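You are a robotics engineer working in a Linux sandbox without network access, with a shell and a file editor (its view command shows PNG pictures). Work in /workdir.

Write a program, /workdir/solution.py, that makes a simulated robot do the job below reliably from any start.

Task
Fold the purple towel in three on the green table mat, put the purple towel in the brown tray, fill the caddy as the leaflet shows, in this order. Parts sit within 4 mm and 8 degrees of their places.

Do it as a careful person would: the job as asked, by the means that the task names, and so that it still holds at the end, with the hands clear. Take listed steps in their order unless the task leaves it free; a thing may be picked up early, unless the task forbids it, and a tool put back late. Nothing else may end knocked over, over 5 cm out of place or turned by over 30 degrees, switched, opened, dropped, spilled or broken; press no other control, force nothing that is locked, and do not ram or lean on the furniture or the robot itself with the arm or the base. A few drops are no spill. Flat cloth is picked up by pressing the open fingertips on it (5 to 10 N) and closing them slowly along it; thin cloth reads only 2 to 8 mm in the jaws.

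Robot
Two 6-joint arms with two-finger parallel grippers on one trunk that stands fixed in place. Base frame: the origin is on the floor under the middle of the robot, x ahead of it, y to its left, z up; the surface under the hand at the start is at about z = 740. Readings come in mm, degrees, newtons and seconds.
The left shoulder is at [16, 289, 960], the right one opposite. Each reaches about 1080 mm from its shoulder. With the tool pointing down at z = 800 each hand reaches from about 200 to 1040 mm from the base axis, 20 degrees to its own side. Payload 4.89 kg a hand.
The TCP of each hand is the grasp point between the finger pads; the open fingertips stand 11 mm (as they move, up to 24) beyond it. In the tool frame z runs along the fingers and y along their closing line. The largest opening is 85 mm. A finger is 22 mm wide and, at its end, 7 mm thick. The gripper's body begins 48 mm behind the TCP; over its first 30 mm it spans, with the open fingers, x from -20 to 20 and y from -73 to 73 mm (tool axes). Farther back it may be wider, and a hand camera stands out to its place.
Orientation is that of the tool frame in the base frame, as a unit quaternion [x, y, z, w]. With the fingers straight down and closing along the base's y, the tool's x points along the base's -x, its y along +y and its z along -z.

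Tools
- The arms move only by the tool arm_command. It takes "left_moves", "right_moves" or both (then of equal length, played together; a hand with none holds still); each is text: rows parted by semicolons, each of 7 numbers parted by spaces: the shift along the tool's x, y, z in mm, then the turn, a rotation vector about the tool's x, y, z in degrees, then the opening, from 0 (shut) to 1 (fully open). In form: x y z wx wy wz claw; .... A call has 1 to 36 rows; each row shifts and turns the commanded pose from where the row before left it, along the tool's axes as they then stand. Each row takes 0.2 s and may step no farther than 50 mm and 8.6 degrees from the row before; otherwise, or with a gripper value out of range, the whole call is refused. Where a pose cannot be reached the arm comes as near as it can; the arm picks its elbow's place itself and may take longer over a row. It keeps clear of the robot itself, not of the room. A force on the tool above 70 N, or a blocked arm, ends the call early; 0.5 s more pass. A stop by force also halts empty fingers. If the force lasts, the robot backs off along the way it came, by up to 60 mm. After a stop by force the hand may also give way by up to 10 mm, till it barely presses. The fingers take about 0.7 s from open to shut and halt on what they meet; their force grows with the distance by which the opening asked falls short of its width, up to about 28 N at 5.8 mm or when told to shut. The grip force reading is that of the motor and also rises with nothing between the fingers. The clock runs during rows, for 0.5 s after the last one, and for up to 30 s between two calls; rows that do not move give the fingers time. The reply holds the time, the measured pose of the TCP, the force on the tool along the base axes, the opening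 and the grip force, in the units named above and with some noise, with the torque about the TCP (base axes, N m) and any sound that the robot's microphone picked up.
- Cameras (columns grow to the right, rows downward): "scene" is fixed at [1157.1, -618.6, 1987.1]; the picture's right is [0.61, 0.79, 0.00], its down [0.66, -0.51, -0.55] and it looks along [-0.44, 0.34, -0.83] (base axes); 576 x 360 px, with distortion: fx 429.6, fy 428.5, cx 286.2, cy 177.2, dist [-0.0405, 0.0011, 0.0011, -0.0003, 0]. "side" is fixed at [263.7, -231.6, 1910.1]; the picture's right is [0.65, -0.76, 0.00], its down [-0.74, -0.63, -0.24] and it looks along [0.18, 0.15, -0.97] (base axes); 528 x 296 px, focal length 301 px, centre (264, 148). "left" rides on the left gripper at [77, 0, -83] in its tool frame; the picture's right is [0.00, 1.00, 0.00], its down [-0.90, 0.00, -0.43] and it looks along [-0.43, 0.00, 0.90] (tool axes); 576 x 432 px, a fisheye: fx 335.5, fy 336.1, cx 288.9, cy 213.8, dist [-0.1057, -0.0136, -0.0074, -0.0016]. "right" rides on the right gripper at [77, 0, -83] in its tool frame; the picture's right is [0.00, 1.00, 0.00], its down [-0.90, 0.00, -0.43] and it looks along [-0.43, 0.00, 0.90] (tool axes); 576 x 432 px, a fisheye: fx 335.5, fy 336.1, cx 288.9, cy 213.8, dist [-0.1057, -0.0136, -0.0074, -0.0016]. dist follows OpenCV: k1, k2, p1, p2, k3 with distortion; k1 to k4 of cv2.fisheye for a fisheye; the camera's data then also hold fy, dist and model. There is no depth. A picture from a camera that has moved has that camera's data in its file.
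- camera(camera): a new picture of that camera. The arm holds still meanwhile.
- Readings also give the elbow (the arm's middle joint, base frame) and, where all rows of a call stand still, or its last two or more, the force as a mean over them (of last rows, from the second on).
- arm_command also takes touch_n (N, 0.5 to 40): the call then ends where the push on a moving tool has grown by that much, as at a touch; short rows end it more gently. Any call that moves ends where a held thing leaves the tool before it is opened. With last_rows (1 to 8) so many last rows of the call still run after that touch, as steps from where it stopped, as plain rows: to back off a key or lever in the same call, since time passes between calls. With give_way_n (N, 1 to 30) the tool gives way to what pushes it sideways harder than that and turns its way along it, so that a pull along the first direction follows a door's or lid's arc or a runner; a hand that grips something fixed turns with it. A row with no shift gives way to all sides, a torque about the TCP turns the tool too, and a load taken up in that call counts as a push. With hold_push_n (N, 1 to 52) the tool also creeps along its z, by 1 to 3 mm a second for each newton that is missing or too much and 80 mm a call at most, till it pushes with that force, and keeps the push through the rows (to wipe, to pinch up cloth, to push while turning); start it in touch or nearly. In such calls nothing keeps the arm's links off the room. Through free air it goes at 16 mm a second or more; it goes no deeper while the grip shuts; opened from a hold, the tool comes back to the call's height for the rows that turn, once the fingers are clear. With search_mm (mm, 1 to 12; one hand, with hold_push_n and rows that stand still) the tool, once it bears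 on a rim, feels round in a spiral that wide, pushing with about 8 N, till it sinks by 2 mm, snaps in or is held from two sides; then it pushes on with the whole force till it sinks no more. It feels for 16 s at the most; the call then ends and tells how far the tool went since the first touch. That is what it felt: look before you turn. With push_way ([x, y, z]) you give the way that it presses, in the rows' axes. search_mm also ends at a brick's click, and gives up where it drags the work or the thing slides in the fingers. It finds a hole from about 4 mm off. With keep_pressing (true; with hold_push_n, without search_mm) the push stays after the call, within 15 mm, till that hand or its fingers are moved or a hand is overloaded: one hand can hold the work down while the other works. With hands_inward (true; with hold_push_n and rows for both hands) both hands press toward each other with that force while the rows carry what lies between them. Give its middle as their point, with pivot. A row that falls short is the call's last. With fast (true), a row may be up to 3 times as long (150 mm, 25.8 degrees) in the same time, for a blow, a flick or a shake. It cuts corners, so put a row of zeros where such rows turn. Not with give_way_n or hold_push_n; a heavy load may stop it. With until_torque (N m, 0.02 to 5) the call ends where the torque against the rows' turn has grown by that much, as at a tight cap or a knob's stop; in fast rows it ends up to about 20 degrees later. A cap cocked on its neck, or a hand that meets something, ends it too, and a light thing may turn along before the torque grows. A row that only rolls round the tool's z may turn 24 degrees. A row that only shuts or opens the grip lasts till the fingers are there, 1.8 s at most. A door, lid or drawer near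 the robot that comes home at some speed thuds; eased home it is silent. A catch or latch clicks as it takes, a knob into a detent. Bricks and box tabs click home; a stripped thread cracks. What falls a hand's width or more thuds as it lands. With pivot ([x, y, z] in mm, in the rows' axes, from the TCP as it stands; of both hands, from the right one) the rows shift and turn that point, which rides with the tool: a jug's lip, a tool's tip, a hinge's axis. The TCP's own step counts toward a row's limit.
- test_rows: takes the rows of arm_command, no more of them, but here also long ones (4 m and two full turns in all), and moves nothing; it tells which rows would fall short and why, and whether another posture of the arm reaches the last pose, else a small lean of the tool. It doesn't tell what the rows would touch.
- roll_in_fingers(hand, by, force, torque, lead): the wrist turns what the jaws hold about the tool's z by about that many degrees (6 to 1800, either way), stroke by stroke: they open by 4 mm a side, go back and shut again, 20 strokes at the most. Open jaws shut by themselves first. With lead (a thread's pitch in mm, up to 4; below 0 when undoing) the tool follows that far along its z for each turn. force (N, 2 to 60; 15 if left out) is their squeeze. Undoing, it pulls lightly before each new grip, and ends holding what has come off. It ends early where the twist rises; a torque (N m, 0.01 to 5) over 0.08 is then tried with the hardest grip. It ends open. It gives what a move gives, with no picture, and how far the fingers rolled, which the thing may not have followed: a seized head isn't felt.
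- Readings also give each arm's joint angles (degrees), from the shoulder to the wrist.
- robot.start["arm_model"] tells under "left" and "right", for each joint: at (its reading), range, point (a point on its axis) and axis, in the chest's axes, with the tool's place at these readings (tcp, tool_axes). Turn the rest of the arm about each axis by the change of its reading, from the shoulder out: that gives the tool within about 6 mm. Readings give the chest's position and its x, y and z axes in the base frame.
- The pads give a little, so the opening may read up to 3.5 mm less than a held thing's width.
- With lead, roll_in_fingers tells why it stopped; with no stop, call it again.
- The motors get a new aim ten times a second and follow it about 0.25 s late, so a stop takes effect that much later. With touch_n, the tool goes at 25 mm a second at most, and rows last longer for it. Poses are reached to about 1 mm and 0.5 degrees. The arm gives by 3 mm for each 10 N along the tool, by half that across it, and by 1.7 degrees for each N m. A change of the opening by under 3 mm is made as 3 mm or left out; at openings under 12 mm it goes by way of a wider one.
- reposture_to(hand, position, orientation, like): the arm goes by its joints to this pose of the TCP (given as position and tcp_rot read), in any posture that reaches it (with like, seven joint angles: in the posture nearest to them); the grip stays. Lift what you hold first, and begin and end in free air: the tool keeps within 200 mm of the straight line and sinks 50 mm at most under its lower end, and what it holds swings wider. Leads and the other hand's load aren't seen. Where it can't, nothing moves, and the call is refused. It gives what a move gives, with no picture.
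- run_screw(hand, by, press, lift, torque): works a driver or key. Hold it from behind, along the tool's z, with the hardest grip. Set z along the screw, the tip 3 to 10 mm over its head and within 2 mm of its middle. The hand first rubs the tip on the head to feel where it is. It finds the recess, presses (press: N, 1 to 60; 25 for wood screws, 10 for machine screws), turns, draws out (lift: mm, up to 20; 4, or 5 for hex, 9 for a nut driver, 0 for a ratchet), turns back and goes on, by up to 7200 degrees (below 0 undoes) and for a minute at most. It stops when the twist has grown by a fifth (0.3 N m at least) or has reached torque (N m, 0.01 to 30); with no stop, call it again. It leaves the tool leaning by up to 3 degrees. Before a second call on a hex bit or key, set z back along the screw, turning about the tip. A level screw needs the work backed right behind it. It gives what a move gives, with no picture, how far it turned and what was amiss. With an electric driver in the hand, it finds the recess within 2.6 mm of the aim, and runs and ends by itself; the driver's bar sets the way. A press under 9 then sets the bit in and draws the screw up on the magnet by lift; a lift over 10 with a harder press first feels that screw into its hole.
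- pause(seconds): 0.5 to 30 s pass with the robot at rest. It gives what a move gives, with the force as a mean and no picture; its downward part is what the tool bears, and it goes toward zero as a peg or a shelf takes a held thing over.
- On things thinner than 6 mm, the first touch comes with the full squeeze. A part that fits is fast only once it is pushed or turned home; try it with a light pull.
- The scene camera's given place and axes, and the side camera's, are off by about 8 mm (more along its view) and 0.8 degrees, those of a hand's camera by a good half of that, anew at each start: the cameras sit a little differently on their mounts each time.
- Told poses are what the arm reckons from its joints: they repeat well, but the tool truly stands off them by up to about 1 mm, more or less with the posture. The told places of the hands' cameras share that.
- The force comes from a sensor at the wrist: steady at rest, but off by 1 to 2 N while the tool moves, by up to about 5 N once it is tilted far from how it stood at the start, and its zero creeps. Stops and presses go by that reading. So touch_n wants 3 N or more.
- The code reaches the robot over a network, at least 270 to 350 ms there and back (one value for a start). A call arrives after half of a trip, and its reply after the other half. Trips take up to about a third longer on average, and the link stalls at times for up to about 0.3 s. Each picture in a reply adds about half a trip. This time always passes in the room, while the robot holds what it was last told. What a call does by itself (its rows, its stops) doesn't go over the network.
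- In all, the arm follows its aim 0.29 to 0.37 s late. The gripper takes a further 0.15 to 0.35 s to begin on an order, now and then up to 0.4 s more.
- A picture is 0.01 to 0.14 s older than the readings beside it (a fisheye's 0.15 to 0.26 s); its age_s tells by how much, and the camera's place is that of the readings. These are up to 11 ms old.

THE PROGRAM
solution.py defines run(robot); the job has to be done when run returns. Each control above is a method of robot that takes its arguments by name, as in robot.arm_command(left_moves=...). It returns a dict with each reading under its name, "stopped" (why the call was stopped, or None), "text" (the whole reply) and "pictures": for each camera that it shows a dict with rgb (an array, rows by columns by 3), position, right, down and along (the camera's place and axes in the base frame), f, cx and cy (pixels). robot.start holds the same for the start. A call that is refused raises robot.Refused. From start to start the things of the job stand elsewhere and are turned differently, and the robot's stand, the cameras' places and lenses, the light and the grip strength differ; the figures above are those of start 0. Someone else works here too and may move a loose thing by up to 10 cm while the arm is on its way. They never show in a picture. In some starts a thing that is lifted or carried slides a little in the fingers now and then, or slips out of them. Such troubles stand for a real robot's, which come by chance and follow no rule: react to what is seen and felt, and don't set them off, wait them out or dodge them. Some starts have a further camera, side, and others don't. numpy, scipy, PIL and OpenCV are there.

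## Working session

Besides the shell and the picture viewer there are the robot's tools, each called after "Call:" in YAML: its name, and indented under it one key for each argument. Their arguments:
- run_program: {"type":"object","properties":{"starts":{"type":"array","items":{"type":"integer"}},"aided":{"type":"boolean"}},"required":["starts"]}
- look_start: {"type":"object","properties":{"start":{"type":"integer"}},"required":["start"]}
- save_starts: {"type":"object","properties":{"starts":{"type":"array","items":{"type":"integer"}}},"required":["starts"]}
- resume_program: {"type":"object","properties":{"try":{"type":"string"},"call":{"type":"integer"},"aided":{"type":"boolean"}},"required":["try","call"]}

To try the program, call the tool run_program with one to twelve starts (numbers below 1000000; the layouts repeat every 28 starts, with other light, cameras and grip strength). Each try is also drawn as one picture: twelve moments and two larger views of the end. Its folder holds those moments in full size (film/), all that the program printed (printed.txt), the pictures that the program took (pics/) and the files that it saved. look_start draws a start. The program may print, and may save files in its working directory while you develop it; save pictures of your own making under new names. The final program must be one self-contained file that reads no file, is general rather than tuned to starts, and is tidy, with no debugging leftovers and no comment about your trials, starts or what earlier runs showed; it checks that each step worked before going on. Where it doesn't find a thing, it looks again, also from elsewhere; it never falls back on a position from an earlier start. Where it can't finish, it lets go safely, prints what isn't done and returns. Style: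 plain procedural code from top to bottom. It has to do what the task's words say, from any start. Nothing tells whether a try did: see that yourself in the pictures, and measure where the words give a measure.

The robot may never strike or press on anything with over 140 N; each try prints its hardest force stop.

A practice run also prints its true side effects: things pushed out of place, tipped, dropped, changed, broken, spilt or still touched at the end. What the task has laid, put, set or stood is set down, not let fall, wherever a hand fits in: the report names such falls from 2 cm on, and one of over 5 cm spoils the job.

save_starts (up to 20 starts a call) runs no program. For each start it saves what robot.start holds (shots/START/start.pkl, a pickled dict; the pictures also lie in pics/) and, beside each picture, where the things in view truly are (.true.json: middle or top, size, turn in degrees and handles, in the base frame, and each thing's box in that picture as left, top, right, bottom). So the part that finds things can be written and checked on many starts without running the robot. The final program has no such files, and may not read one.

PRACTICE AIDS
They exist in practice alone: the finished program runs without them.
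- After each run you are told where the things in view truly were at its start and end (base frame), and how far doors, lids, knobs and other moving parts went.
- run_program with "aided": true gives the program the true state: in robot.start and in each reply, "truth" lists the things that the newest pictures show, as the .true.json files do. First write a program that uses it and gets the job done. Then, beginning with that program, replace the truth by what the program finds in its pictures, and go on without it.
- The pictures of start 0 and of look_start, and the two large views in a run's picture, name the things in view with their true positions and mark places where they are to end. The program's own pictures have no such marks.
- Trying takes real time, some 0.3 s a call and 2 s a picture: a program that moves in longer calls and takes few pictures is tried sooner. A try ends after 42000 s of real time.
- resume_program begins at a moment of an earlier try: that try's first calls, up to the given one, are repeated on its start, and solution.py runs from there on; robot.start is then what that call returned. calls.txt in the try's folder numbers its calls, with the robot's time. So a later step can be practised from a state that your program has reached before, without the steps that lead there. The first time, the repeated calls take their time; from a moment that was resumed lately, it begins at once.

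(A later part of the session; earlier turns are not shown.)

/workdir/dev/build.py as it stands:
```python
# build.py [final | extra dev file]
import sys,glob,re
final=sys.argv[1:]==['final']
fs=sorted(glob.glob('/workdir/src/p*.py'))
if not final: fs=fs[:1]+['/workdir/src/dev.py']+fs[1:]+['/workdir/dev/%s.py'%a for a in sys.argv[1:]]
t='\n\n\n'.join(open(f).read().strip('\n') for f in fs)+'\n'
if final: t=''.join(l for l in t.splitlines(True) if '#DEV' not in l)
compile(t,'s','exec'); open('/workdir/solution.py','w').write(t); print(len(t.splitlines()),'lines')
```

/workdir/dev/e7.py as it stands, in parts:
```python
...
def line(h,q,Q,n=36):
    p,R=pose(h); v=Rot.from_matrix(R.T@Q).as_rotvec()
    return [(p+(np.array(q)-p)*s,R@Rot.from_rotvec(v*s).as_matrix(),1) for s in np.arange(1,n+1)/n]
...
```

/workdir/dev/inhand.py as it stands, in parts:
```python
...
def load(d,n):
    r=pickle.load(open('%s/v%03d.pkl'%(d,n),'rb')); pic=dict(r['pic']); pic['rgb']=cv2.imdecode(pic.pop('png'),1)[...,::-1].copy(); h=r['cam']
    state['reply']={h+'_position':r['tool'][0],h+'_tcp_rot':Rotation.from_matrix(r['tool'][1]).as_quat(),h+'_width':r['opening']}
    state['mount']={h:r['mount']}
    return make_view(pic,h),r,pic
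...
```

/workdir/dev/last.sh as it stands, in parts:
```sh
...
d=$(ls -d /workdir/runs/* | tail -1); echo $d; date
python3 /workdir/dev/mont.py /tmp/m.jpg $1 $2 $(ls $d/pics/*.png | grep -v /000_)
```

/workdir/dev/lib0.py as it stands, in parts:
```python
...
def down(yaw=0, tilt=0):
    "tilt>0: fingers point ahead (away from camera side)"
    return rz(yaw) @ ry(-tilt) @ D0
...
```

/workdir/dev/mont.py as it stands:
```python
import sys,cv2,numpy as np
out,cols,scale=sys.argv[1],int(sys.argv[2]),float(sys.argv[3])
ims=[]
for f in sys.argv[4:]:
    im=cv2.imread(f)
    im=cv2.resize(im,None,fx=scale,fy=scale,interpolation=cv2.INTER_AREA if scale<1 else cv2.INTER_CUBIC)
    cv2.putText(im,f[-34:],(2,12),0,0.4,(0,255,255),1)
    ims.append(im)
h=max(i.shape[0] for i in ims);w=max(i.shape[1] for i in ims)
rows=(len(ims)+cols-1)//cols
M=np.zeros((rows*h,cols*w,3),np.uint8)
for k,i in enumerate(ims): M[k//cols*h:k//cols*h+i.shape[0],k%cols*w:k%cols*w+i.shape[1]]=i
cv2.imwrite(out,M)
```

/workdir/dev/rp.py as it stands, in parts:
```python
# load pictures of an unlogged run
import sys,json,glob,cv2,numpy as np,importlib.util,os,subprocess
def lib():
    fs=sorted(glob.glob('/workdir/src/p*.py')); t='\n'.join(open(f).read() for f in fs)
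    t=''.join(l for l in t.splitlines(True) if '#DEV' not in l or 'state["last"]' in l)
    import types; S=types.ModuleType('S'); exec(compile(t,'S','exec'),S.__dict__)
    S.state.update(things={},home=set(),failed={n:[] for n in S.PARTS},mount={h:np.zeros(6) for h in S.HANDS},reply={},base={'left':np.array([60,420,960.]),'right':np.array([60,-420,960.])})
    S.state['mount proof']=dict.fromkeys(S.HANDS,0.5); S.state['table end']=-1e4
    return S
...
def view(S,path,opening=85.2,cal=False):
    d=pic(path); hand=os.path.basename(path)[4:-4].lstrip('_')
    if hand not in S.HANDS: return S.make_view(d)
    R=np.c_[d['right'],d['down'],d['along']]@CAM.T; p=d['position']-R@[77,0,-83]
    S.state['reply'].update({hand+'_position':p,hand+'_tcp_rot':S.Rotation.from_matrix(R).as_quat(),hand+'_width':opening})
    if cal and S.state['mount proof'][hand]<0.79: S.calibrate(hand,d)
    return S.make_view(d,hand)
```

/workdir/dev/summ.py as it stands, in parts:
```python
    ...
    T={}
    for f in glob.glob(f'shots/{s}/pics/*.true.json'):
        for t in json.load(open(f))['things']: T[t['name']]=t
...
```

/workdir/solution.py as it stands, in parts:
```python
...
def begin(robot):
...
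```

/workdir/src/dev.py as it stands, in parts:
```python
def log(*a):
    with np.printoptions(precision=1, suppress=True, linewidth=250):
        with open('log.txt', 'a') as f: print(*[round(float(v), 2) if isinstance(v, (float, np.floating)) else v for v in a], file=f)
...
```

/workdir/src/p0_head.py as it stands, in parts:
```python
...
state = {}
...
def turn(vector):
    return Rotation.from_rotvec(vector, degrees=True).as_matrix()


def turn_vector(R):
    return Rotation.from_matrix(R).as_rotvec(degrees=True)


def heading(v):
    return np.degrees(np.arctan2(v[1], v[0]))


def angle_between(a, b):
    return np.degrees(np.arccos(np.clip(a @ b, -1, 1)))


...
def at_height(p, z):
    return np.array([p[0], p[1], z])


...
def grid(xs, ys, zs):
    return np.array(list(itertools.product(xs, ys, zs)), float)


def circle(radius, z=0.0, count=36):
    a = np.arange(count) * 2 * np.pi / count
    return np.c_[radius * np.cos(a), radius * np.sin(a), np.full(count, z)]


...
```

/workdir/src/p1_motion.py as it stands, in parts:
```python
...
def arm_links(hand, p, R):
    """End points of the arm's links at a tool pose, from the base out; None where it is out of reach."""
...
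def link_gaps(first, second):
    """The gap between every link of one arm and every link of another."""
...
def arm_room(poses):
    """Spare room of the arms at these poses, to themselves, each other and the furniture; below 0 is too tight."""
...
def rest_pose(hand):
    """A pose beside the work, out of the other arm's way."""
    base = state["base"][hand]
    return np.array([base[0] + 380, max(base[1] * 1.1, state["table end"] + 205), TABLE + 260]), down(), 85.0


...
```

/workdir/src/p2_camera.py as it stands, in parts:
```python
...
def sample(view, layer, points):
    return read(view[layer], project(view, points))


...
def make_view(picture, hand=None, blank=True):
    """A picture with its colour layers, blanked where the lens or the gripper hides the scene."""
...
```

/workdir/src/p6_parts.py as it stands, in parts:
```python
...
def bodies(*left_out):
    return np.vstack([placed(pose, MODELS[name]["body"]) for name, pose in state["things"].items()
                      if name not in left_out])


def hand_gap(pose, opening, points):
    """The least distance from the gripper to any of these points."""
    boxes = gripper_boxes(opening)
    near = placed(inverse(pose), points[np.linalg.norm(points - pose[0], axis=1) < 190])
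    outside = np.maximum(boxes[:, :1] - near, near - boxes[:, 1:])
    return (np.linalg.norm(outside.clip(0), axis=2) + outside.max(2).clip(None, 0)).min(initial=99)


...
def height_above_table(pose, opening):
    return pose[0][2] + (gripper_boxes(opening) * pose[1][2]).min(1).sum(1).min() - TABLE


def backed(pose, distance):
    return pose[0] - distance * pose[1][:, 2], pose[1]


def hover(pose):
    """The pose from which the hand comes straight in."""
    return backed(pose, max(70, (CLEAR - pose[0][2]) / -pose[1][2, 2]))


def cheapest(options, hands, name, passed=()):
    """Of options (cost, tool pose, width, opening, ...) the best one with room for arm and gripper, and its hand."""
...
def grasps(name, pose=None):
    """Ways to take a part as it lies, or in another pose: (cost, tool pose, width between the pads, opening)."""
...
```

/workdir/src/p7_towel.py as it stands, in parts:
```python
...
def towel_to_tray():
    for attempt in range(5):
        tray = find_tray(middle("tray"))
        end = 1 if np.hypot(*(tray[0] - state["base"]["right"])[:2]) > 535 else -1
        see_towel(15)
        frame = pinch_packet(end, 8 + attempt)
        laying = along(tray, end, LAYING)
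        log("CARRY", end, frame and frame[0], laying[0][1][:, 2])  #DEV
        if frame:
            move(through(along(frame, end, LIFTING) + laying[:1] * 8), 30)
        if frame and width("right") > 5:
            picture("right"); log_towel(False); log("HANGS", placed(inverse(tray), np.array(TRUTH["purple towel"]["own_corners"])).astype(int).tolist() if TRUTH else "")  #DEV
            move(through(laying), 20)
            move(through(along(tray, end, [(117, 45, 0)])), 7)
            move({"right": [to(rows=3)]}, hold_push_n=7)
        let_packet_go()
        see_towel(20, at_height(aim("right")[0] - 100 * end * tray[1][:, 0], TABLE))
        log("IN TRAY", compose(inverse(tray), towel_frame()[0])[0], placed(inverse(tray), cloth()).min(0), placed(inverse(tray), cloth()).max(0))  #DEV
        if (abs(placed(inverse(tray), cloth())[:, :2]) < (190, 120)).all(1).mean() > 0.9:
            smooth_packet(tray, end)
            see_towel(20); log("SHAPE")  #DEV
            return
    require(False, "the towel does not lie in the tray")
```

View /workdir/pics/a.png

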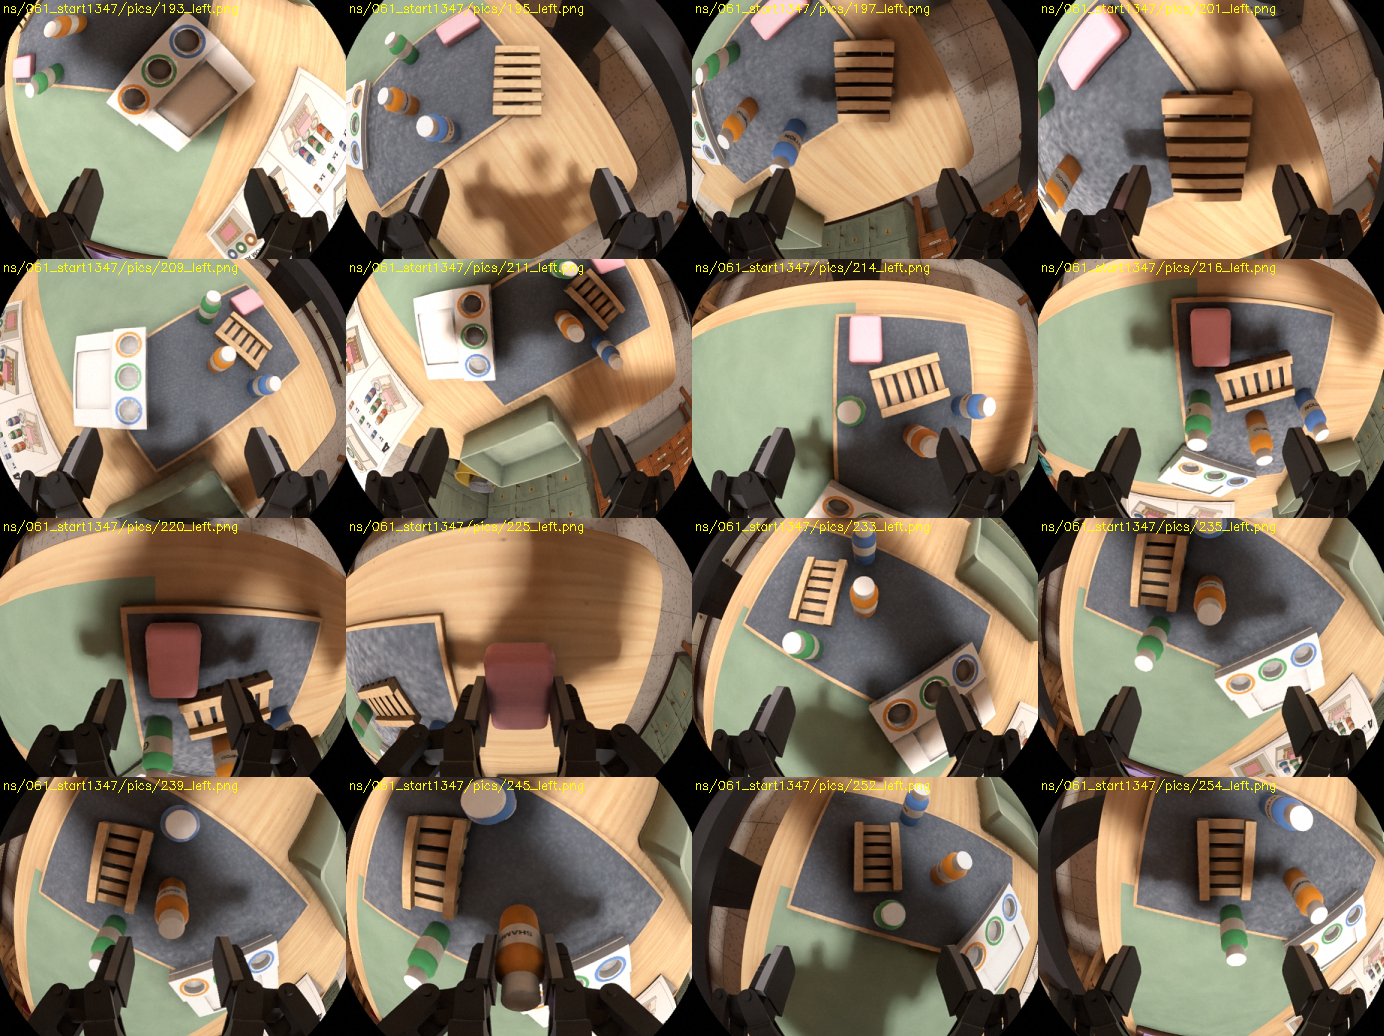

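Call:
save_starts:
  starts: [1175,1438,1347,500000,500001,500002,500003,500004,500005,500006,500007,500008,500009,500010,500011,500012,500013,500014,500015,500016]

```text
shots/1175: start.pkl, pics/000_scene.true.json, pics/000_right.true.json, pics/000_left.true.json, pics/000_side.true.json
shots/1438: start.pkl, pics/000_scene.true.json, pics/000_right.true.json, pics/000_left.true.json, pics/000_side.true.json
shots/1347: start.pkl, pics/000_scene.true.json, pics/000_right.true.json, pics/000_left.true.json, pics/000_side.true.json
shots/500000: start.pkl, pics/000_scene.true.json, pics/000_right.true.json, pics/000_left.true.json, pics/000_side.true.json
shots/500001: start.pkl, pics/000_scene.true.json, pics/000_right.true.json, pics/000_left.true.json, pics/000_side.true.json
shots/500002: start.pkl, pics/000_scene.true.json, pics/000_right.true.json, pics/000_left.true.json, pics/000_side.true.json
shots/500003: start.pkl, pics/000_scene.true.json, pics/000_right.true.json, pics/000_left.true.json, pics/000_side.true.json
shots/500004: start.pkl, pics/000_scene.true.json, pics/000_right.true.json, pics/000_left.true.json, pics/000_side.true.json
shots/500005: start.pkl, pics/000_scene.true.json, pics/000_right.true.json, pics/000_left.true.json, pics/000_side.true.json
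shots/500006: start.pkl, pics/000_scene.true.json, pics/000_right.true.json, pics/000_left.true.json, pics/000_side.true.json
shots/500007: start.pkl, pics/000_scene.true.json, pics/000_right.true.json, pics/000_left.true.json, pics/000_side.true.json
shots/500008: start.pkl, pics/000_scene.true.json, pics/000_right.true.json, pics/000_left.true.json, pics/000_side.true.json
shots/500009: start.pkl, pics/000_scene.true.json, pics/000_right.true.json, pics/000_left.true.json, pics/000_side.true.json
shots/500010: start.pkl, pics/000_scene.true.json, pics/000_right.true.json, pics/000_left.true.json, pics/000_side.true.json
shots/500011: start.pkl, pics/000_scene.true.json, pics/000_right.true.json, pics/000_left.true.json, pics/000_side.true.json
shots/500012: start.pkl, pics/000_scene.true.json, pics/000_right.true.json, pics/000_left.true.json, pics/000_side.true.json
shots/500013: start.pkl, pics/000_scene.true.json, pics/000_right.true.json, pics/000_left.true.json, pics/000_side.true.json
shots/500014: start.pkl, pics/000_scene.true.json, pics/000_right.true.json, pics/000_left.true.json, pics/000_side.true.json
shots/500015: start.pkl, pics/000_scene.true.json, pics/000_right.true.json, pics/000_left.true.json, pics/000_side.true.json
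shots/500016: start.pkl, pics/000_scene.true.json, pics/000_right.true.json, pics/000_left.true.json, pics/000_side.true.json
```

```bash
cd /workdir; ls shots/1175 shots/1175/pics; python3 - <<'E'
import pickle,glob,numpy as np
for d in sorted(glob.glob('shots/*'),key=lambda s:int(s[6:])):
    s=pickle.load(open(d+'/start.pkl','rb'))
    print(d[6:],int(d[6:])%28,s['chest position'],s['arm_model']['left']['point'][0],s['arm_model']['right']['point'][0],s['chest axes'][0]) if int(d[6:])>26 and int(d[6:])<500006 else 0
E
```

```text
shots/1175:
pics
start.pkl

shots/1175/pics:
000_left.json
000_left.png
000_left.true.json
000_right.json
000_right.png
000_right.true.json
000_scene.json
000_scene.png
000_scene.true.json
000_side.json
000_side.png
000_side.true.json
27 27 [-0.1, -0.1, 959.9] [60.0, 420.0, 0.0] [60.0, -420.0, 0.0] [1.0, 0.0, 0.0]
1175 27 [-0.0, -0.1, 960.0] [60.0, 420.0, 0.0] [60.0, -420.0, 0.0] [1.0, 0.0, 0.0]
1347 3 [-0.0, 0.3, 959.9] [60.0, 420.0, 0.0] [60.0, -420.0, 0.0] [1.0, 0.0004, 0.0]
1438 10 [0.1, -0.1, 960.2] [60.0, 420.0, 0.0] [60.0, -420.0, 0.0] [1.0, 0.0, 0.0]
500000 4 [0.1, -0.0, 960.1] [60.0, 420.0, 0.0] [60.0, -420.0, 0.0] [1.0, 0.0, 0.0]
500001 5 [-0.0, -0.2, 960.1] [60.0, 420.0, 0.0] [60.0, -420.0, 0.0] [1.0, 0.0004, 0.0]
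500002 6 [-0.2, 0.1, 959.9] [60.0, 420.0, 0.0] [60.0, -420.0, 0.0] [1.0, 0.0, 0.0]
500003 7 [-0.1, -0.1, 960.0] [60.0, 420.0, 0.0] [60.0, -420.0, 0.0] [1.0, 0.0, 0.0]
500004 8 [0.1, 0.1, 960.0] [60.0, 420.0, 0.0] [60.0, -420.0, 0.0] [1.0, 0.0004, 0.0]
500005 9 [0.1, -0.1, 960.0] [60.0, 420.0, 0.0] [60.0, -420.0, 0.0] [1.0, 0.0, 0.0]
```

Call:
save_starts:
  starts: [500017,500018,500019,500020,500021,500022,500023,500024,500025,500026,500027,500028,500029,500030,500031,500032,500033,500034,500035,500036]

```text
shots/500017: start.pkl, pics/000_scene.true.json, pics/000_right.true.json, pics/000_left.true.json, pics/000_side.true.json
shots/500018: start.pkl, pics/000_scene.true.json, pics/000_right.true.json, pics/000_left.true.json, pics/000_side.true.json
shots/500019: start.pkl, pics/000_scene.true.json, pics/000_right.true.json, pics/000_left.true.json, pics/000_side.true.json
shots/500020: start.pkl, pics/000_scene.true.json, pics/000_right.true.json, pics/000_left.true.json, pics/000_side.true.json
shots/500021: start.pkl, pics/000_scene.true.json, pics/000_right.true.json, pics/000_left.true.json, pics/000_side.true.json
shots/500022: start.pkl, pics/000_scene.true.json, pics/000_right.true.json, pics/000_left.true.json, pics/000_side.true.json
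shots/500023: start.pkl, pics/000_scene.true.json, pics/000_right.true.json, pics/000_left.true.json, pics/000_side.true.json
shots/500024: start.pkl, pics/000_scene.true.json, pics/000_right.true.json, pics/000_left.true.json, pics/000_side.true.json
shots/500025: start.pkl, pics/000_scene.true.json, pics/000_right.true.json, pics/000_left.true.json, pics/000_side.true.json
shots/500026: start.pkl, pics/000_scene.true.json, pics/000_right.true.json, pics/000_left.true.json, pics/000_side.true.json
shots/500027: start.pkl, pics/000_scene.true.json, pics/000_right.true.json, pics/000_left.true.json, pics/000_side.true.json
shots/500028: start.pkl, pics/000_scene.true.json, pics/000_right.true.json, pics/000_left.true.json, pics/000_side.true.json
shots/500029: start.pkl, pics/000_scene.true.json, pics/000_right.true.json, pics/000_left.true.json, pics/000_side.true.json
shots/500030: start.pkl, pics/000_scene.true.json, pics/000_right.true.json, pics/000_left.true.json, pics/000_side.true.json
shots/500031: start.pkl, pics/000_scene.true.json, pics/000_right.true.json, pics/000_left.true.json, pics/000_side.true.json
shots/500032: start.pkl, pics/000_scene.true.json, pics/000_right.true.json, pics/000_left.true.json, pics/000_side.true.json
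shots/500033: start.pkl, pics/000_scene.true.json, pics/000_right.true.json, pics/000_left.true.json, pics/000_side.true.json
shots/500034: start.pkl, pics/000_scene.true.json, pics/000_right.true.json, pics/000_left.true.json, pics/000_side.true.json
shots/500035: start.pkl, pics/000_scene.true.json, pics/000_right.true.json, pics/000_left.true.json, pics/000_side.true.json
shots/500036: start.pkl, pics/000_scene.true.json, pics/000_right.true.json, pics/000_left.true.json, pics/000_side.true.json
```

Call:
save_starts:
  starts: [500037,500038,500039,500040,500041,500042,500043,500044,500045,500046,500047,500048,500049,500050,500051,500052,500053,500054,500055,500056]

```text
shots/500037: start.pkl, pics/000_scene.true.json, pics/000_right.true.json, pics/000_left.true.json, pics/000_side.true.json
shots/500038: start.pkl, pics/000_scene.true.json, pics/000_right.true.json, pics/000_left.true.json, pics/000_side.true.json
shots/500039: start.pkl, pics/000_scene.true.json, pics/000_right.true.json, pics/000_left.true.json, pics/000_side.true.json
shots/500040: start.pkl, pics/000_scene.true.json, pics/000_right.true.json, pics/000_left.true.json, pics/000_side.true.json
shots/500041: start.pkl, pics/000_scene.true.json, pics/000_right.true.json, pics/000_left.true.json, pics/000_side.true.json
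shots/500042: start.pkl, pics/000_scene.true.json, pics/000_right.true.json, pics/000_left.true.json, pics/000_side.true.json
shots/500043: start.pkl, pics/000_scene.true.json, pics/000_right.true.json, pics/000_left.true.json, pics/000_side.true.json
shots/500044: start.pkl, pics/000_scene.true.json, pics/000_right.true.json, pics/000_left.true.json, pics/000_side.true.json
shots/500045: start.pkl, pics/000_scene.true.json, pics/000_right.true.json, pics/000_left.true.json, pics/000_side.true.json
shots/500046: start.pkl, pics/000_scene.true.json, pics/000_right.true.json, pics/000_left.true.json, pics/000_side.true.json
shots/500047: start.pkl, pics/000_scene.true.json, pics/000_right.true.json, pics/000_left.true.json, pics/000_side.true.json
shots/500048: start.pkl, pics/000_scene.true.json, pics/000_right.true.json, pics/000_left.true.json, pics/000_side.true.json
shots/500049: start.pkl, pics/000_scene.true.json, pics/000_right.true.json, pics/000_left.true.json, pics/000_side.true.json
shots/500050: start.pkl, pics/000_scene.true.json, pics/000_right.true.json, pics/000_left.true.json, pics/000_side.true.json
shots/500051: start.pkl, pics/000_scene.true.json, pics/000_right.true.json, pics/000_left.true.json, pics/000_side.true.json
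shots/500052: start.pkl, pics/000_scene.true.json, pics/000_right.true.json, pics/000_left.true.json, pics/000_side.true.json
shots/500053: start.pkl, pics/000_scene.true.json, pics/000_right.true.json, pics/000_left.true.json, pics/000_side.true.json
shots/500054: start.pkl, pics/000_scene.true.json, pics/000_right.true.json, pics/000_left.true.json, pics/000_side.true.json
shots/500055: start.pkl, pics/000_scene.true.json, pics/000_right.true.json, pics/000_left.true.json, pics/000_side.true.json
shots/500056: start.pkl, pics/000_scene.true.json, pics/000_right.true.json, pics/000_left.true.json, pics/000_side.true.json
```

Call:
save_starts:
  starts: [500057,500058,500059,500060,500061,500062,500063,500064,500065,500066,500067,500068,500069,500070,500071,500072,500073,500074,500075,500076]

```text
shots/500057: start.pkl, pics/000_scene.true.json, pics/000_right.true.json, pics/000_left.true.json, pics/000_side.true.json
shots/500058: start.pkl, pics/000_scene.true.json, pics/000_right.true.json, pics/000_left.true.json, pics/000_side.true.json
shots/500059: start.pkl, pics/000_scene.true.json, pics/000_right.true.json, pics/000_left.true.json, pics/000_side.true.json
shots/500060: start.pkl, pics/000_scene.true.json, pics/000_right.true.json, pics/000_left.true.json, pics/000_side.true.json
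shots/500061: start.pkl, pics/000_scene.true.json, pics/000_right.true.json, pics/000_left.true.json, pics/000_side.true.json
shots/500062: start.pkl, pics/000_scene.true.json, pics/000_right.true.json, pics/000_left.true.json, pics/000_side.true.json
shots/500063: start.pkl, pics/000_scene.true.json, pics/000_right.true.json, pics/000_left.true.json, pics/000_side.true.json
shots/500064: start.pkl, pics/000_scene.true.json, pics/000_right.true.json, pics/000_left.true.json, pics/000_side.true.json
shots/500065: start.pkl, pics/000_scene.true.json, pics/000_right.true.json, pics/000_left.true.json, pics/000_side.true.json
shots/500066: start.pkl, pics/000_scene.true.json, pics/000_right.true.json, pics/000_left.true.json, pics/000_side.true.json
shots/500067: start.pkl, pics/000_scene.true.json, pics/000_right.true.json, pics/000_left.true.json, pics/000_side.true.json
shots/500068: start.pkl, pics/000_scene.true.json, pics/000_right.true.json, pics/000_left.true.json, pics/000_side.true.json
shots/500069: start.pkl, pics/000_scene.true.json, pics/000_right.true.json, pics/000_left.true.json, pics/000_side.true.json
shots/500070: start.pkl, pics/000_scene.true.json, pics/000_right.true.json, pics/000_left.true.json, pics/000_side.true.json
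shots/500071: start.pkl, pics/000_scene.true.json, pics/000_right.true.json, pics/000_left.true.json, pics/000_side.true.json
shots/500072: start.pkl, pics/000_scene.true.json, pics/000_right.true.json, pics/000_left.true.json, pics/000_side.true.json
shots/500073: start.pkl, pics/000_scene.true.json, pics/000_right.true.json, pics/000_left.true.json, pics/000_side.true.json
shots/500074: start.pkl, pics/000_scene.true.json, pics/000_right.true.json, pics/000_left.true.json, pics/000_side.true.json
shots/500075: start.pkl, pics/000_scene.true.json, pics/000_right.true.json, pics/000_left.true.json, pics/000_side.true.json
shots/500076: start.pkl, pics/000_scene.true.json, pics/000_right.true.json, pics/000_left.true.json, pics/000_side.true.json
```

```bash
cd /workdir && cat > dev/cast.py <<'E'
import sys; sys.path.insert(0,'/workdir/dev')
from rp import *
import pickle
S=lib(); rows=[]
for d in sorted(glob.glob('shots/*'),key=lambda s:int(s[6:])):
    s=pickle.load(open(d+'/start.pkl','rb')); S.state['reply']=s
    T={}
    for f in glob.glob(d+'/pics/*.true.json'):
        j=json.load(open(f)); j=j if isinstance(j,list) else j.get('things',j)
        for t in j: T[t['name']]=t
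    c=np.array(T['purple towel']['centre'])
    for cam in ('left','right','scene'):
        v=S.make_view(s['pictures'][cam],cam if cam in S.HANDS else None)
        out=[]
        for pts in (c+S.grid(range(-130,131,6),range(-200,150,6),[1]), c+S.grid([-180,-175,-170,170,175,180],range(-200,180,5),[-3])):
            x=S.sample(v,'rgb',pts); x=x[np.isfinite(x).all(1)&(x.max(1)>40)]
            if len(x)<30: out+=[np.nan]*4; continue
            x=x[x[:,1]>=np.percentile(x[:,1],50)]
            l=np.log(np.median(x,0)+8); out+=[l[0]-l[1],l[2]-l[1],np.exp(l.max())-8, np.nanmean(S.sample(v,'purple',pts))]
        rows.append([int(d[6:]),('left','right','scene').index(cam)]+out)
a=np.array(rows); np.save('/tmp/cast.npy',a); np.set_printoptions(precision=3,suppress=True,linewidth=200)
for k in (0,1,2):
    b=a[a[:,1]==k]; print(k,len(b),np.isfinite(b[:,2]).sum()); b=np.c_[b,b[:,2]+b[:,3],b[:,2]-b[:,3],b[:,6]+b[:,7],b[:,6]-b[:,7]]
    print(np.nanpercentile(b[:,2:],[0,5,50,95,100],axis=0))
im=np.full((600,900,3),255,np.uint8)
for r in a:
    for x,y in ((r[2],r[3]),(r[6],r[7])):
        if np.isfinite(x): cv2.circle(im,(int(450+1000*x),int(330-700*y)),3,[(255,0,0),(0,0,255),(0,160,0)][int(r[1])],-1)
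for t in np.arange(-.4,.5,.1): cv2.line(im,(int(450+1000*t),0),(int(450+1000*t),600),(200,)*3 if abs(t)>.01 else (0,0,0)); cv2.line(im,(0,int(330-700*t)),(900,int(330-700*t)),(200,)*3 if abs(t)>.01 else (0,0,0))
cv2.imwrite('pics/a.png',im)
E
python3 dev/cast.py 2>&1 | grep -v Warn
```

```text
0 108 108
[[  0.072   0.184 163.539   0.98   -0.193  -0.254 140.324   0.      0.312  -0.284  -0.319  -0.083]
 [  0.12    0.234 181.3     0.994  -0.159  -0.221 153.208   0.      0.395  -0.215  -0.304  -0.04 ]
 [  0.175   0.29  220.088   1.     -0.098  -0.163 186.594   0.      0.463  -0.107  -0.273   0.064]
 [  0.221   0.342 254.603   1.     -0.054  -0.099 224.694   0.      0.511  -0.023  -0.214   0.18 ]
 [  0.285   0.363 254.967   1.      0.111  -0.079 242.091   0.001   0.547   0.023  -0.1     0.323]]
1 108 108
[[  0.      0.    165.01    0.003  -0.267  -0.234 144.312   0.      0.     -0.385  -0.32   -0.214]
 [  0.113   0.234 179.31    0.999  -0.149  -0.204 153.589   0.      0.402  -0.211  -0.293  -0.035]
 [  0.174   0.291 216.795   1.     -0.098  -0.16  183.84    0.      0.465  -0.118  -0.261   0.058]
 [  0.225   0.342 254.675   1.     -0.042  -0.109 224.699   0.      0.512  -0.018  -0.201   0.155]
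 [  0.262   0.393 255.      1.      0.025  -0.053 255.      0.001   0.536   0.029  -0.063   0.215]]
2 108 108
[[  0.008   0.202 145.777   0.296  -0.201  -0.304 120.121   0.      0.209  -0.311  -0.365  -0.039]
 [  0.115   0.255 157.661   0.824  -0.125  -0.286 134.557   0.      0.419  -0.211  -0.303  -0.007]
 [  0.174   0.293 186.126   0.993  -0.057  -0.185 165.418   0.001   0.475  -0.116  -0.231   0.135]
 [  0.227   0.354 229.662   1.      0.211  -0.119 215.52    0.281   0.521  -0.04   -0.037   0.493]
 [  0.285   0.396 249.781   1.      0.239  -0.101 235.073   0.5     0.586  -0.017   0.074   0.528]]
```

View /workdir/pics/a.png

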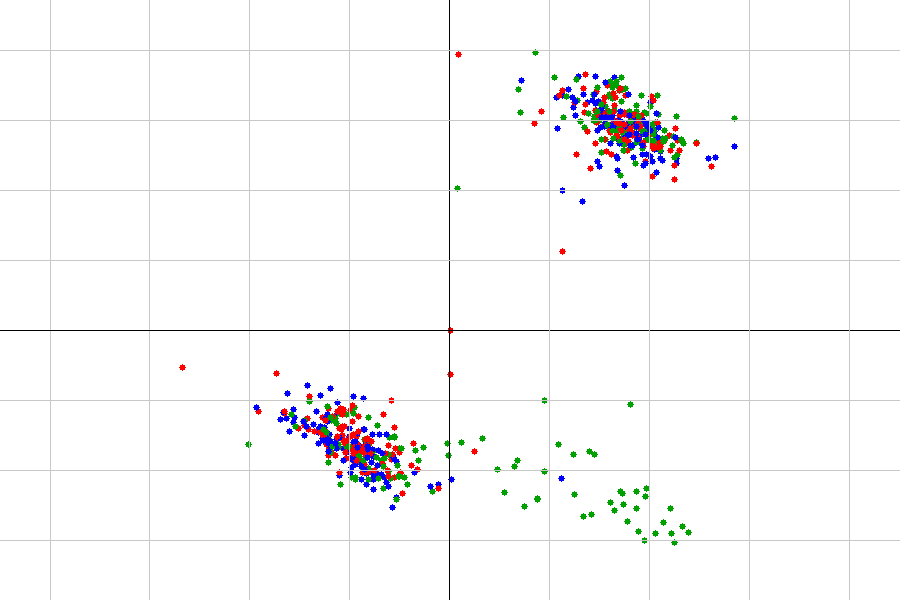

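```bash
cd /workdir && python3 - <<'E'
import numpy as np,os
a=np.load('/tmp/cast.npy'); a=a[a[:,1]<2]; np.set_printoptions(precision=2,suppress=True,linewidth=200)
d=np.hypot(a[:,2]-.175,a[:,3]-.29); o=a[np.argsort(-d)[:12]]; print(o)
os.system('python3 dev/mont.py pics/a.png 4 0.5 '+' '.join('shots/%d/pics/000_%s.png'%(r[0],('left','right')[int(r[1])]) for r in o))
E
```

```text
[[500031.        1.        0.        0.      255.        0.        0.       -0.06    255.        0.  ]
 [  1438.        1.        0.01      0.39    246.04      0.37     -0.27     -0.05    193.2       0.  ]
 [500022.        1.        0.11      0.11    254.72      0.83     -0.06     -0.1     254.83      0.  ]
 [500075.        0.        0.07      0.36    223.85      1.       -0.19     -0.11    181.        0.  ]
 [500004.        0.        0.13      0.18    254.82      1.       -0.13     -0.16    242.09      0.  ]
 [500039.        0.        0.28      0.26    171.        1.        0.       -0.21    149.35      0.  ]
 [500019.        0.        0.11      0.2     254.97      1.       -0.16     -0.11    236.84      0.  ]
 [    27.        1.        0.26      0.23    194.        1.       -0.01     -0.23    169.85      0.  ]
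 [    13.        0.        0.27      0.25    216.69      1.       -0.01     -0.22    187.17      0.  ]
 [    27.        0.        0.26      0.25    185.96      1.       -0.02     -0.22    158.34      0.  ]
 [500005.        1.        0.08      0.3     254.52      1.       -0.19     -0.12    218.94      0.  ]
 [500040.        1.        0.22      0.22    232.25      1.       -0.05     -0.23    214.        0.  ]]
```

View /workdir/pics/a.png

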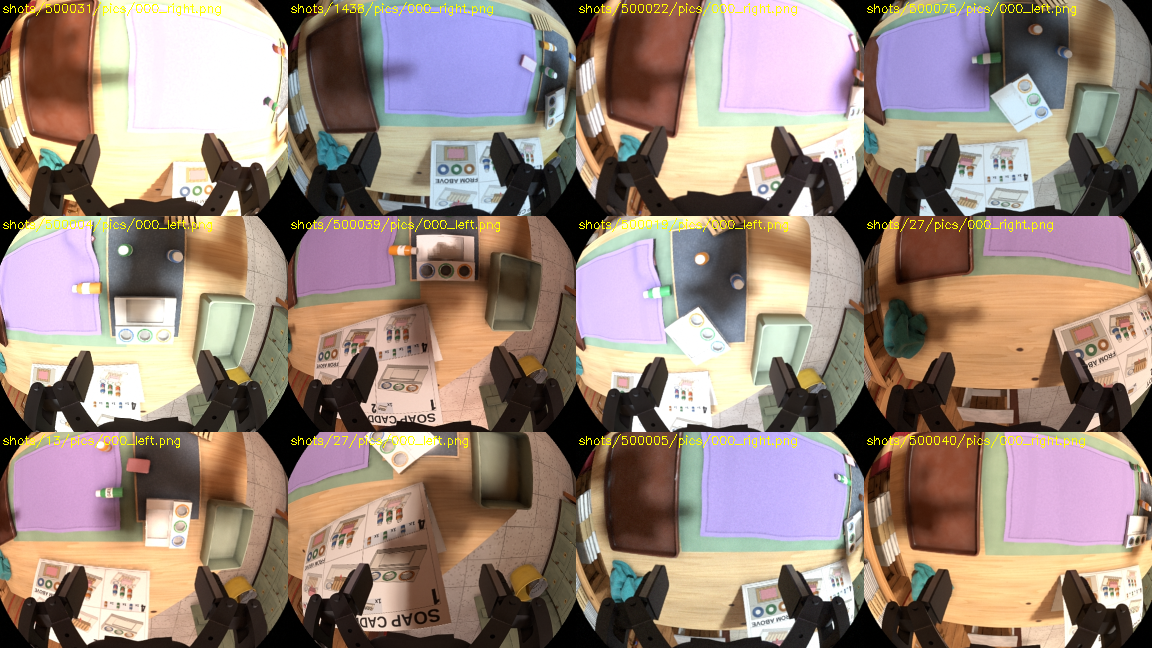

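```bash
cd /workdir && cp solution.py /tmp/solution_061.py && cat > dev/x13.py <<'E'
def run(robot):
    begin(robot)
    out=[]
    for i in range(16):
        if i in (8,12): robot.pause(seconds=4)
        rgb=(robot.camera(camera='right') if i else robot.start)['pictures']['right']['rgb'].astype(float)
        if i==0: m=(rgb.max(2)<170)&(rgb.min(2)>40)
        l=np.log(rgb[m].mean(0)+8); out.append('%.2f/%.2f/%.2f/%d%%'%(l[1],l[0]-l[1],l[2]-l[1],100*(rgb[...,1]>248).mean()))
    print(' '.join(out))
E
python3 dev/build.py x13
```

```text
1624 lines
```

Call:
run_program:
  starts: [500031,500022,1438]
  aided: true

```text
start 500031: the program ran to its end; ended at 16 s after 17 calls; force stops 0; side effects: none; picture: runs/066_start500031/film.png
truly, at the start (base frame, mm): purple towel middle [555.0, -159.0, 743.0], its own corners [[399.0, -383.0, 744.0], [697.0, -386.0, 743.0], [705.0, 56.0, 745.0], [407.0, 59.0, 743.0]], 100% lying open; green table mat top [555.0, -160.0, 740.0], turned -90.0 degrees; tray top [545.0, -574.0, 745.0], turned -96.0 degrees; white soap caddy middle [688.0, 199.0, 759.0], turned 37.0 degrees; slatted drainer middle [395.0, 196.0, 756.0], turned -4.0 degrees; pink soap middle [422.0, 130.0, 757.0], turned 0.0 degrees; small orange bottle middle [439.0, 47.0, 781.0], turned -119.0 degrees; small green bottle middle [608.0, 26.0, 781.0], turned 111.0 degrees; small blue bottle middle [335.0, 267.0, 753.0], turned 88.0 degrees; green linen box middle [710.0, 370.0, 775.0], turned -90.0 degrees; caddy board middle [540.0, 185.0, 744.0], turned -90.0 degrees; brown tray middle [545.0, -574.0, 754.0], turned -96.0 degrees; leaflet middle [926.0, -65.0, 873.0], turned -97.0 degrees
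truly, at the end (base frame, mm): purple towel middle [555.0, -159.0, 743.0], its own corners [[399.0, -383.0, 744.0], [697.0, -386.0, 743.0], [705.0, 56.0, 745.0], [407.0, 59.0, 743.0]], 100% lying open; green table mat top [555.0, -160.0, 740.0], turned -90.0 degrees; tray top [545.0, -574.0, 745.0], turned -96.0 degrees; white soap caddy middle [688.0, 199.0, 759.0], turned 37.0 degrees; slatted drainer middle [395.0, 196.0, 756.0], turned -4.0 degrees; pink soap middle [422.0, 130.0, 757.0], turned 0.0 degrees; small orange bottle middle [439.0, 47.0, 781.0], turned -119.0 degrees; small green bottle middle [608.0, 26.0, 781.0], turned 111.0 degrees; small blue bottle middle [335.0, 267.0, 753.0], turned 88.0 degrees; green linen box middle [710.0, 370.0, 775.0], turned -90.0 degrees; caddy board middle [540.0, 185.0, 744.0], turned -90.0 degrees; brown tray middle [545.0, -574.0, 754.0], turned -96.0 degrees; leaflet middle [926.0, -65.0, 873.0], turned -97.0 degrees
4.57/0.35/-0.29/46% 4.53/0.35/-0.29/34% 4.62/0.35/-0.29/52% 4.51/0.35/-0.29/28% 4.54/0.35/-0.29/36% 4.64/0.35/-0.29/53% 4.46/0.35/-0.29/19% 4.57/0.35/-0.29/45% 4.49/0.35/-0.29/24% 4.56/0.35/-0.29/45% 4.53/0.35/-0.29/32% 4.60/0.35/-0.29/51% 4.60/0.35/-0.29/51% 4.54/0.35/-0.29/37% 4.58/0.35/-0.29/49% 4.50/0.35/-0.29/25%

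start 500022: the program ran to its end; ended at 18 s after 17 calls; force stops 0; side effects: none; picture: runs/066_start500022/film.png
truly, at the start (base frame, mm): purple towel middle [455.0, -259.0, 743.0], its own corners [[299.0, -483.0, 744.0], [597.0, -486.0, 743.0], [605.0, -44.0, 745.0], [307.0, -41.0, 743.0]], 100% lying open; green table mat top [455.0, -260.0, 740.0], turned -90.0 degrees; tray top [459.0, -665.0, 745.0], turned -104.0 degrees; white soap caddy middle [557.0, 11.0, 759.0], turned -86.0 degrees; slatted drainer middle [356.0, 166.0, 756.0], turned 17.0 degrees; pink soap middle [351.0, -58.0, 755.0], turned -148.0 degrees; small orange bottle middle [455.0, -47.0, 781.0], turned -158.0 degrees; small green bottle middle [325.0, 10.0, 784.0], turned -95.0 degrees; small blue bottle middle [525.0, 132.0, 784.0], turned 57.0 degrees; brown tray middle [459.0, -665.0, 754.0], turned -104.0 degrees; caddy board middle [440.0, 85.0, 744.0], turned -90.0 degrees
truly, at the end (base frame, mm): purple towel middle [455.0, -259.0, 743.0], its own corners [[299.0, -483.0, 744.0], [597.0, -486.0, 743.0], [605.0, -44.0, 745.0], [307.0, -41.0, 743.0]], 100% lying open; green table mat top [455.0, -260.0, 740.0], turned -90.0 degrees; tray top [459.0, -665.0, 745.0], turned -104.0 degrees; white soap caddy middle [557.0, 11.0, 759.0], turned -86.0 degrees; slatted drainer middle [356.0, 166.0, 756.0], turned 17.0 degrees; pink soap middle [351.0, -58.0, 755.0], turned -148.0 degrees; small orange bottle middle [455.0, -47.0, 781.0], turned -158.0 degrees; small green bottle middle [325.0, 10.0, 784.0], turned -95.0 degrees; small blue bottle middle [525.0, 132.0, 784.0], turned 57.0 degrees; brown tray middle [459.0, -665.0, 754.0], turned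 -104.0 degrees; caddy board middle [440.0, 85.0, 744.0], turned -90.0 degrees
4.49/0.33/-0.14/12% 4.50/0.33/-0.14/13% 4.53/0.33/-0.14/18% 4.41/0.34/-0.14/5% 4.51/0.33/-0.14/14% 4.48/0.33/-0.14/12% 4.47/0.33/-0.14/10% 4.43/0.34/-0.14/6% 4.45/0.34/-0.14/8% 4.48/0.33/-0.14/12% 4.51/0.33/-0.14/14% 4.45/0.34/-0.14/8% 4.49/0.33/-0.14/12% 4.51/0.33/-0.14/15% 4.52/0.33/-0.14/16% 4.48/0.33/-0.14/11%

start 1438: the program ran to its end; ended at 18 s after 17 calls; force stops 0; side effects: none; picture: runs/066_start1438/film.png
truly, at the start (base frame, mm): purple towel middle [555.0, -159.0, 743.0], its own corners [[399.0, -383.0, 744.0], [697.0, -386.0, 743.0], [705.0, 56.0, 745.0], [407.0, 59.0, 743.0]], 100% lying open; green table mat top [555.0, -160.0, 740.0], turned -90.0 degrees; tray top [579.0, -542.0, 745.0], turned -84.0 degrees; white soap caddy middle [674.0, 206.0, 759.0], turned -159.0 degrees; slatted drainer middle [386.0, 88.0, 753.0], turned -77.0 degrees; pink soap middle [534.0, 26.0, 755.0], turned 73.0 degrees; small orange bottle middle [461.0, 115.0, 761.0], turned 4.0 degrees; small green bottle middle [543.0, 100.0, 784.0], turned -172.0 degrees; small blue bottle middle [455.0, 315.0, 753.0], turned 0.0 degrees; caddy board middle [540.0, 185.0, 744.0], turned -90.0 degrees; green linen box middle [693.0, 376.0, 775.0], turned -90.0 degrees; leaflet middle [896.0, -44.0, 873.0], turned -92.0 degrees; brown tray middle [579.0, -542.0, 754.0], turned -84.0 degrees
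truly, at the end (base frame, mm): purple towel middle [555.0, -159.0, 743.0], its own corners [[399.0, -383.0, 744.0], [697.0, -386.0, 743.0], [705.0, 56.0, 745.0], [407.0, 59.0, 743.0]], 100% lying open; green table mat top [555.0, -160.0, 740.0], turned -90.0 degrees; tray top [579.0, -542.0, 745.0], turned -84.0 degrees; white soap caddy middle [674.0, 206.0, 759.0], turned -159.0 degrees; slatted drainer middle [386.0, 88.0, 753.0], turned -77.0 degrees; pink soap middle [534.0, 26.0, 755.0], turned 73.0 degrees; small orange bottle middle [461.0, 115.0, 761.0], turned 4.0 degrees; small green bottle middle [543.0, 100.0, 784.0], turned -172.0 degrees; small blue bottle middle [455.0, 315.0, 753.0], turned 0.0 degrees; caddy board middle [540.0, 185.0, 744.0], turned -90.0 degrees; green linen box middle [693.0, 376.0, 775.0], turned -90.0 degrees; leaflet middle [896.0, -44.0, 873.0], turned -92.0 degrees; brown tray middle [579.0, -542.0, 754.0], turned -84.0 degrees
4.73/-0.03/-0.06/0% 4.74/-0.03/-0.06/0% 4.80/-0.03/-0.06/0% 4.78/-0.03/-0.06/0% 4.75/-0.03/-0.06/0% 4.73/-0.03/-0.06/0% 4.74/-0.03/-0.06/0% 4.69/-0.03/-0.06/0% 4.78/-0.03/-0.06/0% 4.69/-0.03/-0.06/0% 4.73/-0.03/-0.06/0% 4.75/-0.03/-0.06/0% 4.78/-0.03/-0.06/0% 4.75/-0.03/-0.06/0% 4.82/-0.03/-0.06/1% 4.77/-0.03/-0.06/0%
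```

```bash
cd /workdir && cat dev/t_parts.py; cat dev/v.py; python3 - <<'E'
import sys; sys.path.insert(0,'dev')
from rp import *
S=lib(); np.set_printoptions(precision=1,suppress=True,linewidth=200)
S.state['things']['drainer']=(np.array([256,280,748.]),S.turn([0,0,-122]))
seen=set(); out=[]
for c,(p,R),cl,op in S.grasps('drainer'):
    if op!=74: continue
    r=[]
    for st in ((p,R),S.hover((p,R)),(S.at_height(p,S.CLEAR),R)):
        L=S.arm_links('left',*st)
        if L is None: r.append([-999]*5); continue
        g=S.link_gaps(L,L); r.append([g[5:,:2].min()-38,g[6:,2].min()-38,g[8:,4].min()-30,L[5:7,:,2].min()-740-135,L[6:,:,0].min()-175])
    r=np.array(r); out.append((r.min(),round(c),R[:,2].round(2).tolist(),round(S.heading(-R[:,0])),r.min(0),r.min(1)))
for o in sorted(out,key=lambda o:-o[0])[:10]: print(*o[1:])
E
```

```text
def run(robot):
    begin(robot)
    for t in robot.start['truth']: TRUTH[t['name']] = t
    m = np.array(TRUTH['green table mat']['top'])
    survey(m + (-20, 335, 0))
    fill_caddy()
    final_report()
MODE='cs'; OPEN=60
106 [-0.33, -0.29, -0.9] -122 [ 35.4  29.9 136.8 118.5  50.9] [29.9 68.  35.4]
104 [-0.33, -0.29, -0.9] 58 [ 35.4  29.9 133.8 118.5  50.9] [29.9 64.2 35.4]
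81 [-0.21, -0.11, -0.97] -122 [ 15.5  11.9 122.8 136.6  30. ] [11.9 51.5 30. ]
79 [-0.21, -0.11, -0.97] 58 [ 15.5  11.9 128.4 136.6  30. ] [11.9 51.5 30. ]
64 [-0.22, -0.36, -0.91] -122 [  0.8  -0.7 142.3 120.8  43.4] [-0.7 35.9 13.9]
62 [-0.22, -0.36, -0.91] 58 [  0.8  -0.7 133.9 120.8  43.4] [-0.7 24.3 13.9]
66 [-0.1, 0.06, -0.99] -122 [  7.8   4.3 103.9 141.1  -0.7] [-0.7  9.8 -0.7]
64 [-0.1, 0.06, -0.99] 58 [  7.8   4.3 116.9 141.1  -0.7] [-0.7  9.8 -0.7]
39 [-0.11, -0.18, -0.98] -122 [-22.1 -22.1 130.2 139.3   2.9] [-22.1  15.6   2.9]
37 [-0.11, -0.18, -0.98] 58 [-22.1 -22.1 134.1 139.3   2.9] [-22.1  15.6   2.9]
```

```bash
cd /workdir && cat >> dev/rp.py <<'E'
def survey(S,run,centre):
    fs=sorted(glob.glob(run+'/pics/*_left.png'))[1:7]
    vs=[view(S,f,cal=True) for f in fs[:5]]+[view(S,fs[5])]; it=iter(vs)
    S.make_way=lambda h:None; S.look=lambda *a:[next(it)]; S.aim=lambda h:(np.zeros(3),S.down(),85)
    S.survey(np.array(centre,float)); return vs
E
python3 - <<'E'
import sys; sys.path.insert(0,'dev')
from rp import *
S=lib(); np.set_printoptions(precision=1,suppress=True,linewidth=200)
survey(S,'runs/061_start1175',[385,226,740]); S.state['table end']=-710
for n,p in S.state['things'].items(): print(n,p[0],S.turn_vector(p[1]),S.angle_between(p[1][:,2],S.UP))
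print(S.cheapest(S.grasps('drainer'),S.HANDS,'drainer'))
for c,pose,cl,op in S.grasps('drainer'):
    room=min(S.arm_room({'left':st,'right':S.rest_pose('right')}) for st in (pose,S.hover(pose),(S.at_height(pose[0],S.CLEAR),pose[1])))
    if room>-10 and op==62: print(round(c),pose[1][:,2].round(2).tolist(),room,S.height_above_table(pose,cl),S.hand_gap(pose,cl,S.bodies('drainer')),min(S.hand_gap(S.backed(pose,d),op,S.bodies('drainer','board')) for d in (0,35,70)))
E
```

```text
caddy [490.4 191.8 749.3] [   0.1    1.2 -141.4] 0.9586038917620948
drainer [259.2 280.4 748.7] [ 3.5  0.9 57.7] 3.4434477689077894
soap [341.  241.4 746.7] [ 0.3 -0.1 99.6] 0.24216856872191325
green [361.2 163.5 750.5] [ 0.3  0.1 42.6] 0.2672739492354626
blue [350.8 299.9 749.7] [2.  0.1 1.2] 2.0061493476413
orange [329.1  91.2 746.6] [  0.9   0.1 -14.3] 0.922286162185173
board [390.1 236.5 740.1] [ 0.   0.  -0.1] 0.05591667557266979
box [549.  424.6 740. ] [ 0. -0.  2.] 0.004215392712715575
('left', (np.float64(63.814806112478834), (array([262.4, 277.8, 777.6]), array([[-0.5, -0.8, -0.1],
       [-0.8,  0.5,  0.1],
       [-0. ,  0.2, -1. ]])), 52, 74))
79 [-0.14, 0.11, -0.98] 14.626914588933573 11.453089154436157 3.442643052536506 13.453197996466898
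52 [-0.15, -0.13, -0.98] -3.1416728468305166 15.904189975760119 8.013943933461338 14.633247592350264
94 [-0.25, -0.07, -0.97] 29.943462134813245 11.860170437476086 4.449065497954584 11.901697384863896
94 [-0.03, 0.28, -0.96] -9.936867179963144 11.560170513196681 4.0717191885869255 16.459596597930208
77 [-0.26, -0.32, -0.91] 15.385144736143275 15.892214413874854 6.840976411674221 5.836364107812384
119 [-0.36, -0.25, -0.9] 45.670527561967845 12.131847784845036 4.16534127378609 4.16534127378609
81 [-0.14, 0.11, -0.98] 14.626914588933573 11.453089154436157 3.442643052536506 13.453197996466898
96 [-0.03, 0.28, -0.96] -9.936867179963144 11.560170513196681 4.0717191885869255 16.459596597930208
54 [-0.15, -0.13, -0.98] -3.1416728468305166 15.904189975760119 8.013943933461338 14.633247592350264
96 [-0.25, -0.07, -0.97] 29.943462134813245 11.860170437476086 4.449065497954584 11.901697384863896
79 [-0.26, -0.32, -0.91] 15.385144736143275 15.892214413874854 6.840976411674221 5.836364107812384
121 [-0.36, -0.25, -0.9] 45.670527561967845 12.131847784845036 4.16534127378609 4.16534127378609
```

```bash
cd /workdir && python3 dev/mont.py pics/a.png 4 0.5 $(for n in 040 137 140 142 144 149 154 162 164 169 175 182; do echo runs/061_start1175/pics/${n}_left.png; done)
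```

```text
(no output)
```

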